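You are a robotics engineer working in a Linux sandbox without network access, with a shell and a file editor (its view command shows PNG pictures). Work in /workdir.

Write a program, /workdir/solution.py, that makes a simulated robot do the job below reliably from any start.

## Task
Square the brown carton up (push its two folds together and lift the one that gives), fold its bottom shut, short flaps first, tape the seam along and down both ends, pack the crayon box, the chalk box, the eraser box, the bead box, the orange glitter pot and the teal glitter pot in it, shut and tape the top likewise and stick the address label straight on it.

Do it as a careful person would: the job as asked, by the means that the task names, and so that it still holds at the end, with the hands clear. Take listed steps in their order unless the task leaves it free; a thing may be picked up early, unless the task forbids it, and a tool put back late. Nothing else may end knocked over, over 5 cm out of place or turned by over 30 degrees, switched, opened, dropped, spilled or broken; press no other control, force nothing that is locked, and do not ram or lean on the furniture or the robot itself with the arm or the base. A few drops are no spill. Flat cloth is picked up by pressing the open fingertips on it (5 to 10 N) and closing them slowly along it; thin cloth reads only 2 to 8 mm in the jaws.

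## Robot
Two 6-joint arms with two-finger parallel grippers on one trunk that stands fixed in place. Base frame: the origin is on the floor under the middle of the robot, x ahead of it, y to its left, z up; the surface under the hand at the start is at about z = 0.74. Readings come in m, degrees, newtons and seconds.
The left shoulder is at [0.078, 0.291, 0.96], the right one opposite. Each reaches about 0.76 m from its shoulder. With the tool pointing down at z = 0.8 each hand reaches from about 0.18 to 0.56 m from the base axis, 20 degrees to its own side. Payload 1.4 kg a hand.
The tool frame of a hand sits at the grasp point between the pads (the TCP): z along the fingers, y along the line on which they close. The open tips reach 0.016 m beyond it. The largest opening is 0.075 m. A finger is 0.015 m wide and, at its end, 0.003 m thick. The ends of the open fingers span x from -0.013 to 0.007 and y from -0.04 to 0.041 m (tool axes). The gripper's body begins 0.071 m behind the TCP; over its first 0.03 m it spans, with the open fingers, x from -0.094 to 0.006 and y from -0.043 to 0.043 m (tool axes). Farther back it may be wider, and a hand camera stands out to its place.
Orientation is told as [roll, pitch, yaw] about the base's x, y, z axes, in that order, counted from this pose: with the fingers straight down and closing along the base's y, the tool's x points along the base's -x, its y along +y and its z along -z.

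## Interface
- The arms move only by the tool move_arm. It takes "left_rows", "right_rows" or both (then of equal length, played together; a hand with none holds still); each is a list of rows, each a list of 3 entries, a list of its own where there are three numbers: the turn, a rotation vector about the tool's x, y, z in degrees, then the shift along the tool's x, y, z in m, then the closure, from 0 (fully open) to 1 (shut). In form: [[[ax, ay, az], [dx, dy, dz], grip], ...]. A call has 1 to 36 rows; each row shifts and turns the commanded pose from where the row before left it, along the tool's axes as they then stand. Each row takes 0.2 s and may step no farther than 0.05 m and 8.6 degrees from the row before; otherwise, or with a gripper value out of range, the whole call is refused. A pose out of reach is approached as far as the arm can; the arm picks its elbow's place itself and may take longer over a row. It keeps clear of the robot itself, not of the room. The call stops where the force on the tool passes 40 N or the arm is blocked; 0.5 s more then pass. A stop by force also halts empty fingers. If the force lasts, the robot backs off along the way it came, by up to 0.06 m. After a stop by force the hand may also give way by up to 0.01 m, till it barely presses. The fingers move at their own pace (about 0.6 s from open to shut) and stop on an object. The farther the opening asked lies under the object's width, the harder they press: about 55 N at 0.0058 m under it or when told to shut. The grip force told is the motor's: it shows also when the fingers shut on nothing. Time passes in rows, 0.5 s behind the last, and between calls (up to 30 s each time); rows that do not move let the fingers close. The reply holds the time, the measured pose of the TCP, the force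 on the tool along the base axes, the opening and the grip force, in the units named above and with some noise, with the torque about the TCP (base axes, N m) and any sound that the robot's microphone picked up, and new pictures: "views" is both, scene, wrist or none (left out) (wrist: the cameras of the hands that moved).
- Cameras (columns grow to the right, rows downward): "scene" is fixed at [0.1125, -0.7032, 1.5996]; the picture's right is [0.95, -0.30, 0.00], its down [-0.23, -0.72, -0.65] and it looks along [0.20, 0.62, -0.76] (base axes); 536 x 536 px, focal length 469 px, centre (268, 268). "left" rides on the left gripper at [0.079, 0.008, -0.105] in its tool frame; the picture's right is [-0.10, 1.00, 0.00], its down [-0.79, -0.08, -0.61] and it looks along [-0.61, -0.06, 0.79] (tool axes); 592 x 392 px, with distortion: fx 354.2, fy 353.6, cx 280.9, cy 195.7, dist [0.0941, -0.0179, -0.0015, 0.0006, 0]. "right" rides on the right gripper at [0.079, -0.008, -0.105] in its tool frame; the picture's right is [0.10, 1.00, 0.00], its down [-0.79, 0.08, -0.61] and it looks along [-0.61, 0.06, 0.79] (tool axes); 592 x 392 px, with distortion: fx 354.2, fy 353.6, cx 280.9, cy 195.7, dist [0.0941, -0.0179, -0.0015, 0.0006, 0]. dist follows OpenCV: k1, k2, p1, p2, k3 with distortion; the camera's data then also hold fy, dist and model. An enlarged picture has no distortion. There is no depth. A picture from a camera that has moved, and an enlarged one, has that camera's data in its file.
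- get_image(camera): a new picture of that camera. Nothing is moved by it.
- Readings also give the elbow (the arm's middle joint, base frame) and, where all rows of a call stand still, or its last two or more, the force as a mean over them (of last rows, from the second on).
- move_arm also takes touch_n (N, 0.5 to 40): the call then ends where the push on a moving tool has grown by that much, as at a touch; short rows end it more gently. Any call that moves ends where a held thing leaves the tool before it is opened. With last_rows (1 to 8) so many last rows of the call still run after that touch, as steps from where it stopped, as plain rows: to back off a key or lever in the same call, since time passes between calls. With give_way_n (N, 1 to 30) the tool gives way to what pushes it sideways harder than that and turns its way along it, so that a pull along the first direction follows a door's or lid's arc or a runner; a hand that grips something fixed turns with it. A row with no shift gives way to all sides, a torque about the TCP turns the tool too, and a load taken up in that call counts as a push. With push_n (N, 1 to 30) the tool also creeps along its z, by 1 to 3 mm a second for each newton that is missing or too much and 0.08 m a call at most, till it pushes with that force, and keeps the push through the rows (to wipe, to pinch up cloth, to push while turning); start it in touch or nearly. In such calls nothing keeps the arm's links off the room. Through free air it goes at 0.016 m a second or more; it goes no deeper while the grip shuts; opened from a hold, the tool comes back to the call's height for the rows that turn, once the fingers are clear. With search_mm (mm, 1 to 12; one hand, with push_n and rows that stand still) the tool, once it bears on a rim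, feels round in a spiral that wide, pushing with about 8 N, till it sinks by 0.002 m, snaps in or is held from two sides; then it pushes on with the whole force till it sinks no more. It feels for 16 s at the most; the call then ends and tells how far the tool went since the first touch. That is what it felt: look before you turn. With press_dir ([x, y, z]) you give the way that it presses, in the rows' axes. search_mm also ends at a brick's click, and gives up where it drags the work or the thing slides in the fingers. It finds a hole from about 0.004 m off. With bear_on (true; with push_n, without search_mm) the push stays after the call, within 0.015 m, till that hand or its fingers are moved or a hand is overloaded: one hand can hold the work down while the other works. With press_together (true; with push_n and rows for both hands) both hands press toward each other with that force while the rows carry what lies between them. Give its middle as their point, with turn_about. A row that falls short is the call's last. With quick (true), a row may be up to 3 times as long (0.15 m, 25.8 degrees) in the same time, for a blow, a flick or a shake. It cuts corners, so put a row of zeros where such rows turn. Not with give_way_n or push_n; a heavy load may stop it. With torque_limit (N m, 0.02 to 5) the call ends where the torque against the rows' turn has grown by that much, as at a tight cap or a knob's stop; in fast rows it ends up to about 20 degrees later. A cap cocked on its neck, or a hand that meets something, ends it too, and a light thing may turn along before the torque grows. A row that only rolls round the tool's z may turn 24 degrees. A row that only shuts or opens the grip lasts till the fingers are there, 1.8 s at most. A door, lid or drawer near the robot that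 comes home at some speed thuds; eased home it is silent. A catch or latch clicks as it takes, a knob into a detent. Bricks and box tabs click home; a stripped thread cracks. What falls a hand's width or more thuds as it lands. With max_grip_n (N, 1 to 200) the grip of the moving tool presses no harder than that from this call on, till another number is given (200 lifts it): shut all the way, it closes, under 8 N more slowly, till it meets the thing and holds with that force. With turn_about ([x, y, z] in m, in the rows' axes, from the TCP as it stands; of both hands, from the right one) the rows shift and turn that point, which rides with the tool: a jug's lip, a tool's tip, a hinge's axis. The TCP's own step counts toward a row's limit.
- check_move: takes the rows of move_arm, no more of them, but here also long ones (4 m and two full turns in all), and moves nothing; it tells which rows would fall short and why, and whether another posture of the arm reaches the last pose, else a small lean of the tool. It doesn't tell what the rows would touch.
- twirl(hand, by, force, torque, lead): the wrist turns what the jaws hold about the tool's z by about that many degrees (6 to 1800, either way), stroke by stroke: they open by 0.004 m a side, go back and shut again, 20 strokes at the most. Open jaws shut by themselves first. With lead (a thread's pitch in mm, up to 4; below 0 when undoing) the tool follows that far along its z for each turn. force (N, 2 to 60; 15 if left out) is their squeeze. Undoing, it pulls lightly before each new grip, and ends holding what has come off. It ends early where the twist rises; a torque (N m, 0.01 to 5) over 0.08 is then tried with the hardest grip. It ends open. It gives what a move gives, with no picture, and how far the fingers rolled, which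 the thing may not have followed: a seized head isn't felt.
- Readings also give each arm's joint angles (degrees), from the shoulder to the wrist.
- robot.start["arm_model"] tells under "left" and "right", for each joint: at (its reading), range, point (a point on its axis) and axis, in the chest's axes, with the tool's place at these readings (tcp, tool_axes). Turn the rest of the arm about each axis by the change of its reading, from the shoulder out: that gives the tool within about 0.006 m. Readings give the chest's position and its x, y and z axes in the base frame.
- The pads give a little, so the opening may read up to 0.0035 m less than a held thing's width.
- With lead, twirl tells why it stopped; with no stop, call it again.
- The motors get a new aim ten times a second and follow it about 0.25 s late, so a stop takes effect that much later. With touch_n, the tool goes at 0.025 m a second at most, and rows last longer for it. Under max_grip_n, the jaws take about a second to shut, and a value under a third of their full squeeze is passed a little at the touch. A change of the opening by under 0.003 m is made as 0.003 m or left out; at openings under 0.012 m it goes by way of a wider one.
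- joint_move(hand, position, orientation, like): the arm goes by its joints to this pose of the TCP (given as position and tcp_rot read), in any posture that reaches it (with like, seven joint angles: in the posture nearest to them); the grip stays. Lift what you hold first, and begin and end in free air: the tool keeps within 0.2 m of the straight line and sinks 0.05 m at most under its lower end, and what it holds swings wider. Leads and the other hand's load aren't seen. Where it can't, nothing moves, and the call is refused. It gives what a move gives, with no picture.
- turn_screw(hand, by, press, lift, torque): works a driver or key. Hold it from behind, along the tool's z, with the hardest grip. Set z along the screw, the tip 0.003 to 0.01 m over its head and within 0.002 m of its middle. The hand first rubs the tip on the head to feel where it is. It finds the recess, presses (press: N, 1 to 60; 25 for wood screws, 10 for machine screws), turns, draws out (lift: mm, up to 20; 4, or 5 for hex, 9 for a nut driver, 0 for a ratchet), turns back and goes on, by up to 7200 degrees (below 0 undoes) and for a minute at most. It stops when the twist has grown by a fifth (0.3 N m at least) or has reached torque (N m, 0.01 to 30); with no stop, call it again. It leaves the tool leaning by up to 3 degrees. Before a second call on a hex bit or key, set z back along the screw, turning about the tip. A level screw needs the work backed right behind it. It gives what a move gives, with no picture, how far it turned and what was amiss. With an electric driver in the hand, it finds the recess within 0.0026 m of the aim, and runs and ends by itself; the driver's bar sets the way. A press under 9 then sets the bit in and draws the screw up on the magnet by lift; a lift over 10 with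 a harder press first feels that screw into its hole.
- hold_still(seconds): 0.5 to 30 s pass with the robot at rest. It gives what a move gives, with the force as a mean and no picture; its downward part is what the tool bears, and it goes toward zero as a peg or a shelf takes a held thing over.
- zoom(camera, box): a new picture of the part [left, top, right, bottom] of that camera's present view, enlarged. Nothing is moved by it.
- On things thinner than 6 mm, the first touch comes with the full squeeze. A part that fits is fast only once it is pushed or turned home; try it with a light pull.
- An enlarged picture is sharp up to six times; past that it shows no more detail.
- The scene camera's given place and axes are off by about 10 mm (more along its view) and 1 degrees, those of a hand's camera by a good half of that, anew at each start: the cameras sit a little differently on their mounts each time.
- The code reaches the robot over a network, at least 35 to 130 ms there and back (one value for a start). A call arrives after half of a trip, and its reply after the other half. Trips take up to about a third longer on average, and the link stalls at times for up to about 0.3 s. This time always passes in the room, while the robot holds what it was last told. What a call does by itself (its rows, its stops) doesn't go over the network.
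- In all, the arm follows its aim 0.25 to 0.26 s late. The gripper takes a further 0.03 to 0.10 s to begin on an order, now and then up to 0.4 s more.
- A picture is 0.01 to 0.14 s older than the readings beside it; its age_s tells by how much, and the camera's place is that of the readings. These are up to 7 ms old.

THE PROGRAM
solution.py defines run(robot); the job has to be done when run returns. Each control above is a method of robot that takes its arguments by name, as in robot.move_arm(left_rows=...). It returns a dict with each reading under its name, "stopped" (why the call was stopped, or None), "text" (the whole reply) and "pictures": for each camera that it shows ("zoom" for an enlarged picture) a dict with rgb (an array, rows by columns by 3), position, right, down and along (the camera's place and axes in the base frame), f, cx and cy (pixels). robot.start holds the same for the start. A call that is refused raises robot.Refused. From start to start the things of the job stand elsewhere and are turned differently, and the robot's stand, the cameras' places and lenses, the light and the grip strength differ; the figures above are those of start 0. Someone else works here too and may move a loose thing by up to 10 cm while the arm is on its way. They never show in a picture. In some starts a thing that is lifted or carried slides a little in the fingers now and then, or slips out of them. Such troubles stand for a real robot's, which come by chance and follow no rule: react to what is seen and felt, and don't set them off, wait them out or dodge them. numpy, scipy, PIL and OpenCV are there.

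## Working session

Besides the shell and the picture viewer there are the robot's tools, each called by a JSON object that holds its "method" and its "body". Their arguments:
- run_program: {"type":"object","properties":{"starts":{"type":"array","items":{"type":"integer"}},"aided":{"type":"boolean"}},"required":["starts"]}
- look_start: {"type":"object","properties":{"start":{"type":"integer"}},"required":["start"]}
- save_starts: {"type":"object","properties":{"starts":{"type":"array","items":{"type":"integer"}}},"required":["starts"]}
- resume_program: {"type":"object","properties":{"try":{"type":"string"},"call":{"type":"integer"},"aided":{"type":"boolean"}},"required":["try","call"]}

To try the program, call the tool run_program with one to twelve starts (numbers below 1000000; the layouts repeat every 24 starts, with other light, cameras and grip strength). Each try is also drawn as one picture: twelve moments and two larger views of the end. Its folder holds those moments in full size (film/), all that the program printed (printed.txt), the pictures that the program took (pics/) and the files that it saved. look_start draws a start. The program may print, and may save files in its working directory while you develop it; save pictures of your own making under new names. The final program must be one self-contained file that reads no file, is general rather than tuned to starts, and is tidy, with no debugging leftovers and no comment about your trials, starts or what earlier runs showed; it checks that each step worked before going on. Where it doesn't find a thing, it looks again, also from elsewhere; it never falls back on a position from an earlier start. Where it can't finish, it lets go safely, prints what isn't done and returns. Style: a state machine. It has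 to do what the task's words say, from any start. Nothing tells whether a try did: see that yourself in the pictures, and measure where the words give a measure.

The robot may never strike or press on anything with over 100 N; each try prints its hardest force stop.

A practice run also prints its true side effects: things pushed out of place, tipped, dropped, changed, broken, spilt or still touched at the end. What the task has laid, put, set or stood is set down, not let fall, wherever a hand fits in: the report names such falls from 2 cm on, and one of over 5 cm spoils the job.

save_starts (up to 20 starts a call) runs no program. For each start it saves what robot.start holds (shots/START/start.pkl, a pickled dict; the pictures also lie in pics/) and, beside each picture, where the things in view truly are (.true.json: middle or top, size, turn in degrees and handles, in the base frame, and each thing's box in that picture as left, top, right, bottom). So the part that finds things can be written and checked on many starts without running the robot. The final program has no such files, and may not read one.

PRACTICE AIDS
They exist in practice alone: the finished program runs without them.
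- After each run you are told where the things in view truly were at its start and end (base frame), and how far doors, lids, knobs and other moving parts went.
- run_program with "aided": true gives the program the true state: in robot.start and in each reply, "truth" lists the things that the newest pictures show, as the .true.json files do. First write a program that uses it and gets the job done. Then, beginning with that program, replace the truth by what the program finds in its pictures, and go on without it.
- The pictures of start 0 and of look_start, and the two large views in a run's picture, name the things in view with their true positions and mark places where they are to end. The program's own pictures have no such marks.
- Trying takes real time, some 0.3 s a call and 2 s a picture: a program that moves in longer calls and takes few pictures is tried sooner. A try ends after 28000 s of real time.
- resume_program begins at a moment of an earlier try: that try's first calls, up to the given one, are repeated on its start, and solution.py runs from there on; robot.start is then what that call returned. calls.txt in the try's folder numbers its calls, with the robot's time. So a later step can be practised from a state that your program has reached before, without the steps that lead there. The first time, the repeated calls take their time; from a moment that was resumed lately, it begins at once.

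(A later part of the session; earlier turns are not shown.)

```bash
cd /workdir && python3 - <<'E'
s=open('src/f_carton.py').read()
s=s[:s.index("def fold_steps")].rstrip()+"\n"
open('src/f_carton.py','w').write(s)
s=open('src/d_body.py').read()
a=s.index("    def orient(self"); b=s.index("    @property\n    def outlines")
s=s[:a]+'''    def attitude(self, hand, points, obstacles, touched, partners, enough=18):
        """The tool axes with the most room for shut fingertips at these points, wherever the other arm is."""
        rooms = [self.ease(hand, tip_at(point, ATTITUDES), obstacles, width=0, touched=touched) for point in points]
        chosen = np.argsort(-np.min(rooms, 0))[:250]
        rooms = [room[chosen] for room in rooms] + [
            self.ease(hand, tip_at(point, ATTITUDES[chosen]), width=0, partner=q) for point in points for q in partners]
        best = np.argmin(crowding(np.transpose(rooms), enough) + 30 * ATTITUDES[chosen, 2, 2])
        log("  attitude", hand, ints(np.array(rooms)[:, best]), ints(100 * ATTITUDES[chosen[best], :, 2]))
        return ATTITUDES[chosen[best]]

'''+s[b:]
s=s.replace("for tilt in (12, 24, 36, 48, 60)","for tilt in (12, 24, 36, 48, 60, 72)")
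s=s.replace('''

class Body:''','''

def crowding(rooms, enough=18):
    """The cost of the poses on a way (last axis) that have less than enough room."""
    return (np.maximum(enough - rooms, 0) ** 2).sum(-1)


class Body:''')
s=s.replace("""            arms("bear %s %s" % (ints(force), ints(more)), [hand])\n""","")
open('src/d_body.py','w').write(s)
s=open('src/b_arm.py').read()
s=s.replace('''    def pose_at(self, q):''','''    def carry(self, held=None, balls=np.zeros((0, 4)), weight=0.0, weight_at=np.zeros(3)):
        """Note what the hand holds: its frame in the tool's axes, balls that cover it and its weight."""
        frame = BASE if held is None else held
        self.held, self.load = held, np.c_[frame @ balls[:, :3], balls[:, 3]]
        self.weight, self.weight_at, self.presses_at = weight, frame @ weight_at, TIP

    def pose_at(self, q):''')
s=s.replace('''        self.force, self.presses_at = np.zeros(3), TIP
        self.weight, self.weight_at = 0.0, TIP
''','''        self.force = np.zeros(3)
        self.carry()
''').replace("        self.load = np.zeros((0, 4))\n","")
open('src/b_arm.py','w').write(s)
E
cat > src/g2_flaps.py <<'E'


# ---------------------------------------------------------------- folding flaps
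#
# The empty carton is so light that a push from the side tips or drags it. So a flap is either pinched
# and turned, or pressed from above with the slanted edge of the shut fingers (the claw).

Key = namedtuple("Key", "angle lean width radius centred", defaults=(False,))
TOE, BALL, ARCH, HEEL = vec((-.0105, 0, .016), (-.025, 0, -.012), (-.064, 0, -.043), (-.091, 0, -.052))
STANCES = [(y / 1000, skew, swing) for y in range(-20, 21, 5) for skew in range(0, 25, 3) for swing in range(-10, 11, 5)]


def astride(carton, side, hold, key):
    """The tool pose whose outer fingertip lies on a flap at the key's angle, or whose jaws are centred on it.

    A hold is the place along the hinge, the hand's skew along the hinge and which way round it is."""
    along, skew, flip = hold
    R = carton.flap_frame(side, 1, key.lean).R
    point = carton.flap_frame(side, 1, key.angle) @ vec(-SKIN, along, key.radius)
    return tip_at(point + R[:, 0] * (SKIN if key.centred else max(key.width / 2, SKIN)),
                  R @ axes(vec(0, sin(skew), -cos(skew)), y=flip * X))


def holds(low, high):
    return [(along / 100, skew, flip) for along in range(low, high + 1) for skew in range(-64, 65, 4) for flip in (1, -1)]


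def clear_of(angle, width=.045):
    return Key(angle, angle, width, .09, True)


def pinch_keys(start, *angles):
    return [clear_of(start), Key(start, start, .045, .045, True)] + [Key(a, a, 0, .045) for a in angles]


def best_hold(body, hand, side, keys, cartons, options, partners=(None,)):
    """The hold with the most room for all keys, and its poses. The last carton and partner go on to the end."""
    cartons, partners = (list(given) + [given[-1]] * len(keys) for given in (cartons, partners))
    rooms = np.transpose([body.ease(hand, stack([astride(carton, side, hold, key) for hold in options]),
                                    [TABLE_TOP] + carton.flaps_up(side), width=key.width, partner=partner)
                          for key, carton, partner in zip(keys, cartons, partners)])
    best = np.argmin(crowding(rooms) + [.2 * abs(skew) + 200 * abs(along) for along, skew, _ in options])
    log("  hold", hand, "NFRL"[side], options[best], ints(rooms[best]))
    return options[best], [astride(carton, side, options[best], key) for key, carton in zip(keys, cartons)]


def claw(carton, side, stance, angle, radius, part, tilt):
    """The tool pose that lays a part of the claw on a short flap, the toe toward the near end."""
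    y, skew, swing = stance
    point = carton.flap_frame(side, 1, angle) @ vec(-SKIN, 0, radius) + y * carton.pose.R[:, 1]
    skew = skew + 170 * max(point[2] - carton.hinge(side).p[2], 0) + .25 * (40 - tilt)
    R = carton.pose.R @ rot(Z, swing) @ rot(X, skew) @ pointing(180, tilt, 180)
    return Pose(point - R @ part, R)


def far_keys(start, *ends):
    return ([(start, FLAP + .02, ARCH, 40)] + [(a, FLAP, ARCH, 40) for a in np.linspace(start, max(68, start + 6), 4)]
            + [(angle, radius, HEEL, 40) for angle, radius in ends])


def near_keys(start):
    return ([(start, FLAP + .02, BALL, 30)] + [(a, FLAP, BALL, 30) for a in np.linspace(start, max(45, start + 6), 4)]
            + [(max(62, start + 12), .047, TOE, 30), (80, .047, TOE, 26), (92, .047, TOE, 22)])


def best_stance(body, carton, side, keys, obstacles, liking=lambda stance: 0):
    ways = [[claw(carton, side, stance, *key) for key in keys] for stance in STANCES]
    rooms = body.ease("right", stack([pose for way in ways for pose in way]), obstacles, width=0).reshape(len(ways), -1)
    best = np.argmin(crowding(rooms) + [liking(o) + .5 * o[1] + .3 * abs(o[2]) for o in STANCES])
    log("  stance", "NF"[side], STANCES[best], ints(rooms[best]))
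    return STANCES[best], ways[best]


def press_flap(body, carton, side, keys, way):
    """Lead the claw from above a short flap down onto it, mostly downward so that the table holds the carton."""
    def force(angle):
        lean = np.clip(90 - angle, 0, 15)
        return min(3 / sin(max(angle, 0) + lean), 7) * (sin(lean) * carton.hinge(side).R[:, 0] - cos(lean) * Z)

    body.right.presses_at = BALL if side == NEAR else ARCH
    body.approach("right", way[0], 1, 0)
    body.move(right=way[1], speed=.06)
    body.bear("right", [(pose, force(key[0])) for pose, key in zip(way[2:], keys[2:])])


def cup(carton, swing, tilt, width=.05):
    """Open fingertips on the two walls that meet between the near and the right wall."""
    across = vec(cos(carton.corner), sin(carton.corner), 0)
    b, a = np.linalg.solve(np.column_stack([across, -X])[:2], width * vec(-sin(swing), cos(swing)))
    middle = -LONG / 2 * X - SHORT / 2 * across + (a * X + b * across) / 2 - .006 * vec(cos(swing), sin(swing), 0)
    return tip_at(carton.pose @ (middle + .0275 * Z), pointing(carton.pose.yaw + swing, tilt))


def true_up(body, carton, goal):
    """Take the standing tube by a corner and its far flap, square it at the goal and lean that flap in."""
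    keys = pinch_keys(carton.upper[FAR], 0, 25, 55) + [Key(28, 28, .045, .045, True), clear_of(28)]
    _, way = best_hold(body, "right", FAR, keys, [carton, carton, goal], holds(-4, 4))
    q = body.right.angles(stack(way))
    options = vec(*[(swing, tilt) for swing in range(10, 46, 5) for tilt in range(30, 71, 5)])
    room = np.min([body.ease("left", stack([cup(goal, *o) for o in options]), [TABLE_TOP], partner=partner, width=.05)
                   for partner in q[3:5]], 0)
    last = options[np.argmax(np.minimum(room, 20) - .1 * abs(options[:, 0] - 30))]
    log("  cup", last, round(room.max()))
    room = body.easiest("left", [[drawn_back(cup(carton, *o), d) for d in (.04, 0)] for o in options], [TABLE_TOP],
                        partner=q[1], width=.05)
    first = options[np.argmax(np.minimum(room, 15) - .1 * abs(options - last).sum(1))]
    log("  cup", first, round(room.max()))
    body.approach("right", way[0], closure(.045), 0)
    body.move(right=[way[1], 1, 1, 1, 1], speed=.08)
    body.approach("left", cup(carton, *first), closure(.05), .04)
    body.move(left=cup(carton, *first), speed=.06)
    body.move(cup(goal, *last), way[2], speed=.05, spin=20)
    body.move(right=[(way[3], -1.5 * Z), way[4], (way[5], FREE)] + [closure(.045)] * 3 + [way[6]], speed=.08, spin=30)
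    body.move(left=drawn_back(body.left.aimed, .04), speed=.08)


def crease_far_flap(body, carton):
    """Bend the far flap so far in that it stays between the long ones and keeps the tube square."""
    keys = far_keys(carton.upper[FAR], (90, .05), (108, .05))
    stance, way = best_stance(body, carton, FAR, keys, carton.flaps_up(FAR))
    press_flap(body, carton, FAR, keys, way)
    body.move(right=[(claw(carton, FAR, stance, 75, .05, HEEL, 40), FREE), way[2], way[0]], speed=.1)


def shut_flaps(body, carton, dbg=lambda tag: None):
    """Fold the short flaps, then the long ones, and keep them down with the open left hand."""
    longs = [carton.flap(LEFT), carton.flap(RIGHT)]
    foot_keys = far_keys(carton.upper[FAR], (90, .046), (96, .045), (97, .052))
    stance, foot = best_stance(body, carton, FAR, foot_keys, longs, lambda o: 4000 * o[0] - 2 * o[2])
    lift = [claw(carton, FAR, stance, *key, 40) for key in ((80, .05, HEEL), (45, FLAP, ARCH), (25, FLAP + .035, ARCH))]
    toe_keys = near_keys(carton.upper[NEAR])
    _, toe = best_stance(body, carton, NEAR, toe_keys, longs, lambda o: 4000 * o[0])
    q = body.right.angles(stack([toe[-1], foot[-1], lift[-1]]))

    shorts_down = carton.folded([NEAR, FAR], 90)
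    keys = pinch_keys(carton.upper[LEFT], 15, 33, 50, 68) + [clear_of(68, .02)]
    hold, turn = best_hold(body, "left", LEFT, keys, [shorts_down], holds(-9, -7), q[[0, 1, 1, 1, 2]])
    fork = [astride(carton, LEFT, (along,) + hold[1:], Key(0, 0, .035, radius, True))
            for along, radius in ((-.078, .05), (-.07, .012), (-.068, -.006))]

    one_down = shorts_down.folded([LEFT], 90)
    start = carton.upper[RIGHT]
    angles = [start + 3, 15, 30, 45, 60, 75, 90]
    keys = [Key(start - 5, 0, .07, .1), Key(start - 5, 0, .07, .058)] + [
        Key(angle, 0, .07, np.interp(angle, (0, 45, 90), (.058, .055, .041))) for angle in angles]
    _, span = best_hold(body, "left", RIGHT, keys, [one_down], holds(3, 7))
    pin = [carton.on_flap(LEFT, angle, radius, .06) for angle, radius in ((68, .05), (90, .045))]
    R = body.attitude("right", pin, [carton.flap(RIGHT), carton.flap(RIGHT, 1, 45)], [one_down.flap(LEFT)],
                      body.left.angles(stack([turn[5], turn[6], span[1], span[5], span[-1]])))

    press_flap(body, carton, NEAR, toe_keys, toe); dbg("near")
    body.things["carton"] = carton.folded([NEAR], 90)
    body.approach("left", turn[0], closure(.035), 0)
    body.move([fork[0], (fork[1], -1 * Z), (fork[2], -5 * Z)], speed=.06); dbg("fork")
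    body.move(right=[(toe[-2].shifted(.015 * Z), FREE), toe[3]], speed=.1)
    press_flap(body, carton, FAR, foot_keys[:-1], foot[:-1]); dbg("toe")
    body.right.presses_at = (TOE + HEEL) / 2
    body.move((turn[1], FREE), (foot[-1], -5 * Z), speed=.08); dbg("foot")
    body.move(left=[1, 1, 1, 1, turn[2], (turn[3], -2 * Z)], speed=.05, spin=25)
    body.move(right=[(pose, FREE) for pose in lift], speed=.08, spin=25); dbg("33")
    body.bear("left", [(turn[4], -3 * Z), (turn[5], -3 * Z)]); dbg("68")

    body.things["carton"] = shorts_down.folded([LEFT], 68)
    body.right.presses_at = TIP
    body.approach("right", tip_at(pin[0] + .03 * Z, R), 1, 0)
    body.move(right=(tip_at(pin[0], R), -4 * Z), speed=.06)
    body.move(left=[(closure(.02), FREE)] * 2 + [turn[6], drawn_back(turn[6], .02)], speed=.08)
    body.move(right=[(tip_at(pin[1], R), -5 * Z), -15 * Z], speed=.06); dbg("pinned")

    body.things["carton"] = one_down
    body.approach("left", span[0], closure(.07), 0)
    body.move(left=span[1], speed=.06)
    body.bear("left", [(pose, 3.5 * carton.flap_frame(RIGHT, 1, angle).R[:, 0]) for pose, angle in zip(span[2:], angles)])
    body.move(left=-16 * Z); dbg("both")
    body.things["carton"] = one_down.folded([RIGHT], 90)
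    body.move(right=[FREE, body.right.aimed.shifted(.04 * Z)], speed=.1)
E
python3 - <<'E'
s=open('/workdir/src/f_carton.py').read()
s=s.replace('''    def wall(self, side):''','''    def flaps_up(self, but):
        """The upper flaps that still stand, but for one."""
        return [self.flap(side) for side in range(4) if side != but and self.upper[side] < 80]

    def wall(self, side):''')
open('/workdir/src/f_carton.py','w').write(s)
E
cat > src/g3_tape.py <<'E'


# ---------------------------------------------------------------- the tape gun
#
# The gun's frame: x toward its nose, z up from the plate that it lies on. To tape, the hand must hold the
# handle with its camera toward the nose, which the wrist only manages once the gun has been laid askew.

ROLLER, ROLLER_RADIUS = vec(.137, -.051, .029), .012
GUN_BALLS = vec((.137, -.051, .014, .014), (.137, -.051, .042, .014), (.105, -.035, .028, .028), (.032, .009, .028, .056),
                (-.06, -.017, .029, .016), (-.1, -.017, .029, .016), (-.142, -.017, .029, .016))
AHEAD, REVERSED = (tip_at(vec(-.055, -.017, .005), rot(Y, -10) @ rot(Z, turn) @ DOWN) for turn in (0, 180))
END = LONG / 2 + SKIN


def gun_room(gun, obstacles):
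    return min((distance_to(box, gun @ GUN_BALLS[:, :3]) - GUN_BALLS[:, 3]).min() for box in obstacles)


def gun_rest(body, obstacles, on_table):
    """A free place where the gun can be laid down in one grip and taken up in the other."""
    places = [level(x, y, TABLE, yaw) for x in np.arange(.24, .6, .015) for y in np.arange(-.6, -.1, .015)
              for yaw in (*range(-100, -20, 5), *range(20, 111, 5))]
    places = [place for place in places if on_table(place @ vec((-.03, -.02, 0), (.05, .03, 0), (.06, -.04, 0))).all()]
    rooms = body.easiest("right", [[place @ AHEAD, place @ REVERSED] for place in places], width=.05)
    places = [place for place, room in zip(places, rooms) if room > 8]
    gaps = np.array([gun_room(place, obstacles) for place in places])
    rooms = body.easiest("right", [[(place @ grip).shifted(up * Z) for grip in (AHEAD, REVERSED) for up in (0, .07)]
                                   for place in places], obstacles, width=.05)
    best = np.argmax(np.minimum(1000 * gaps, 30) + np.minimum(rooms, 20) - 30 * ((gaps < .008) | (rooms < 6)))
    log("  gun rest", places[best].p, round(places[best].yaw), round(1000 * gaps[best]), round(rooms[best]))
    return places[best]


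def take_gun(body, gun, grip):
    pose, arm = gun @ grip, body.right
    body.travel("right", pose.shifted(.07 * Z), closure(.05))
    body.move(right=pose.shifted(.025 * Z))
    body.settle("right")
    body.move(right=pose, speed=.05)
    body.settle("right", tries=1)
    body.move(right=[1, 1, 1, 1])
    arm.carry(arm.pose.inverse() @ gun, GUN_BALLS, 4.3, vec(.02, 0, .028))
    body.move(right=pose.shifted(.07 * Z), speed=.08)


def lay_gun(body, gun):
    arm = body.right
    pose = gun @ arm.held.inverse()
    body.travel("right", pose.shifted(.07 * Z))
    body.move(right=pose.shifted(.015 * Z), speed=.1)
    body.settle("right")
    body.move(right=pose, speed=.04)
    arm.carry()
    body.move(right=[pose] + [closure(.05)] * 3 + [pose.shifted(.07 * Z)], speed=.1)


class Taping:
    """The gun's way over a shut carton. In the seam's frame x runs from the far end to the near end and z is
    the height over the lid; the gun leans into the way that it goes."""

    def __init__(self, body, carton):
        self.body, self.arm = body, body.right
        self.seam = carton.pose @ level(0, 0, HINGE_HEIGHT[LEFT] + SKIN, 180)
        self.trim = np.zeros(3)
        self.arm.presses_at = self.arm.held @ ROLLER

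    def pose(self, x, z, lean):
        R = np.column_stack([-sin(lean) * X - cos(lean) * Z, sin(lean) * Z - cos(lean) * X, Y])
        return self.seam @ Pose(vec(x, 0, z) + self.trim - R @ ROLLER, R) @ self.arm.held.inverse()

    @property
    def roller(self):
        return self.seam.local(self.arm.pose @ self.arm.presses_at)

    def roll(self, x, z, lean, push_x=0.0, push_z=0.0):
        """Go to a place, pressing. What the soft arm falls short of it across the push is added next time."""
        push = vec(push_x, 0, push_z)
        self.body.move(right=(self.pose(x, z, lean), self.seam.R @ push), speed=.05)
        short = vec(x, 0, z) - self.roller
        self.trim = np.clip(self.trim + .6 * (short - dot(short, unit(push)) * unit(push)), -.025, .025)
        log("  #%d" % self.body.robot.calls, ints(vec(1000 * x, 1000 * z, lean, push_x, push_z)), ints(1000 * self.roller), "trim", ints(1000 * self.trim))

    def begin(self):
        """Up the far wall, over its edge and on until the roller holds both flaps."""
        wall = -END - ROLLER_RADIUS
        self.body.approach("right", self.pose(wall - .025, -.045, -15), None, 0)
        self.roll(wall, -.045, -15, 3)
        wall = self.roller[0]
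        for z in (-.045, -.03, -.015):
            self.roll(wall, z, -15, 5)
        for z in np.arange(-.006, .02, .004):
            self.roll(wall, z, -10, 5)
            if self.roller[0] > wall + .007:
                break
        self.trim[2] = 0
        self.roll(max(self.roller[0], wall + .015), ROLLER_RADIUS, -5, 1, -3)
        for x in (-.085, -.065, -.04):
            self.roll(x, ROLLER_RADIUS, 30 + 300 * x, 0, -6)

    def finish(self):
        """Along the seam, over the near edge and down the wall; then tip the blade into the tape."""
        for x in (0, .04, .075, END - .01):
            self.roll(x, ROLLER_RADIUS, 25 + 200 * x, 0, -6)
        top = self.roller[2]
        for x in np.arange(END - .002, END + .025, .004):
            self.roll(x, top, 48, 0, -3)
            if self.roller[2] < top - .007:
                break
        wall = self.roller[0]
        self.trim[0] = 0
        self.roll(wall, min(self.roller[2], -.006), 50, -3, 0)
        wall = self.roller[0]
        for z in (-.012, -.028, -.045):
            self.roll(wall, z, 52, -5)
        for lean in (40, 30, 20):
            self.roll(wall, -.045, lean, -5)
        self.body.move(right=[(self.pose(wall + .035, -.045, 20), FREE), self.pose(wall + .04, .05, 20)], speed=.08)

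    def hold_down(self, carton):
        """Move the left hand from the seam to the left flap, to hold the carton against the gun."""
        body = self.body
        point = self.seam @ vec(-.04, -.056, .002)
        ways = stack([self.pose(*key) for key in ((-.04, .012, 18), (.04, .012, 33), (.12, .01, 48), (.12, -.045, 52))])
        R = body.attitude("left", [point], [TABLE_TOP], [carton.hull], self.arm.angles(ways))
        body.move(left=[FREE, body.left.aimed.shifted(.04 * Z)], speed=.08)
        body.approach("left", tip_at(point + .03 * Z, R), 1, 0)
        body.move(left=[tip_at(point, R), -18 * Z], speed=.06)
E
cat > dev/x45.py <<'E'
def experiment(job, body, state):
    def see(tag):
        arms(tag); C=job.C=body.things['carton']=upright(true_carton(job.C,tag)); return C
    def dbg(t): arms(t); true_carton(job.C,t)
    def gun(p): snap('gun',p,.25); t=gun_true(); return level(*t['centre'][:2],TABLE,t['yaw'])
    sq=lambda C,**k: C._replace(corner=90.,**k)
    body.things['feeder']=block(level(.6,-.406,TABLE,0),(-.08,-.065,0),(.065,.065,.08))
    W=standing(.49,0,-35)
    if state=='put':
        body.things['carton']=job.C
        job.home=level(.51,-.237,TABLE,-7)
        job.rest=gun_rest(body,[W.hull,job.C.hull,body.things['feeder']],lambda p:p[:,0]>.31)
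        take_gun(body,job.home,AHEAD); lay_gun(body,job.rest); body.park('right'); job.rest=gun(job.rest.p)
        true_up(body,see('start'),W); body.park('left'); see('leaned'); checkpoint('leaned'); state='leaned'
    if state=='leaned':
        crease_far_flap(body,job.C); see('creased'); checkpoint('creased'); state='creased'
    if state=='creased':
        shut_flaps(body,sq(job.C),dbg); C=see('shut'); checkpoint('shut'); state='shut'
        if C.upper[RIGHT]<80: return
    if state=='shut':
        take_gun(body,job.rest,REVERSED); checkpoint('held'); state='held'
    if state=='held':
        T=Taping(body,job.C); T.begin(); dbg('begun'); T.hold_down(job.C); dbg('hold'); T.finish(); dbg('cut')
        lay_gun(body,job.rest); body.move(left=[FREE,body.left.aimed.shifted(.04*Z)]); body.park('left','right'); see('taped'); checkpoint('taped')
E
cat >> dev/devlib.py <<'E'
def gun_true():
    t=SPY.truth['red tape gun']; log('   gun',t['call'],t['centre'],t['yaw'],t['tilt']); return t
E
cat src/*.py > tmp/lib.py; cat > dev/reach9.py <<'E'
import sys; sys.path.insert(0,'/workdir/dev')
from off import *
import lib, time; lib.ints=ints
b=fake_body()
class Stop(Exception): pass
def stop(*a): raise Stop
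lib.press_flap=stop
for lower in (OPEN,SHUT):
  for x,y,yaw in ((.49,0,-35),(.48,-.03,-40)):
    C=standing(x,y,yaw,lower=lower); print(lower[0],x,y,yaw); t=time.time()
    try: shut_flaps(b,C._replace(upper=(0,50 if lower==OPEN else 0,0,0)))
    except Stop: print('  %.0fs'%(time.time()-t))
E
python3 dev/reach9.py
```

```text
0.0 0.49 0 -35
  stance F (0.01, 24, -10) (20,14,15,15,14,10,7,6)
  stance N (0.02, 12, -10) (36,27,27,26,26,17,17,17)
  hold left L (-0.09, 64, -1) (12,26,25,23,30,17,17)
  hold left R (0.03, -28, 1) (24,35,35,36,38,40,43,46,48)
  attitude right (11,2,16,16,16,16,15,21,21,21,21,18) (13,73,-67)
  2s
0.0 0.48 -0.03 -40
  stance F (0.01, 18, -10) (23,20,21,21,21,17,17,18)
  stance N (0.01, 9, -5) (36,26,26,24,24,16,18,18)
  hold left L (-0.09, 64, -1) (19,29,27,25,32,17,17)
  hold left R (0.03, -28, 1) (22,34,34,35,36,39,42,45,47)
  attitude right (6,6,24,24,24,24,24,29,29,29,29,29) (13,73,-67)
  2s
90.0 0.49 0 -35
  stance F (0.0, 24, -10) (8,0,12,9,5,4,0,-1)
  stance N (0.005, 6, -5) (35,24,23,21,20,15,16,16)
  hold left L (-0.09, 56, -1) (13,26,26,21,18,2,1)
  hold left R (0.03, -20, 1) (26,36,36,37,38,40,43,46,48)
  attitude right (4,4,27,27,23,21,15,30,30,26,30,14) (13,73,-67)
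  2s
90.0 0.48 -0.03 -40
  stance F (0.0, 15, -10) (18,14,19,15,14,19,17,16)
  stance N (-0.005, 3, 0) (36,24,23,20,19,16,16,16)
  hold left L (-0.08, 60, -1) (17,21,21,16,17,2,-2)
  hold left R (0.03, -20, 1) (24,35,35,35,37,39,41,44,46)
  attitude right (6,6,34,34,27,26,20,34,34,29,34,19) (13,73,-67)
  2s
```

```bash
cd /workdir && wc -l src/*.py dev/devlib.py dev/x45.py
```

```text
  136 src/a_head.py
  221 src/b_arm.py
  133 src/c_cam.py
  332 src/d_body.py
  171 src/e_flat.py
   76 src/f_carton.py
  176 src/g2_flaps.py
  127 src/g3_tape.py
   47 src/h_job.py
  126 dev/devlib.py
   24 dev/x45.py
 1569 total
```

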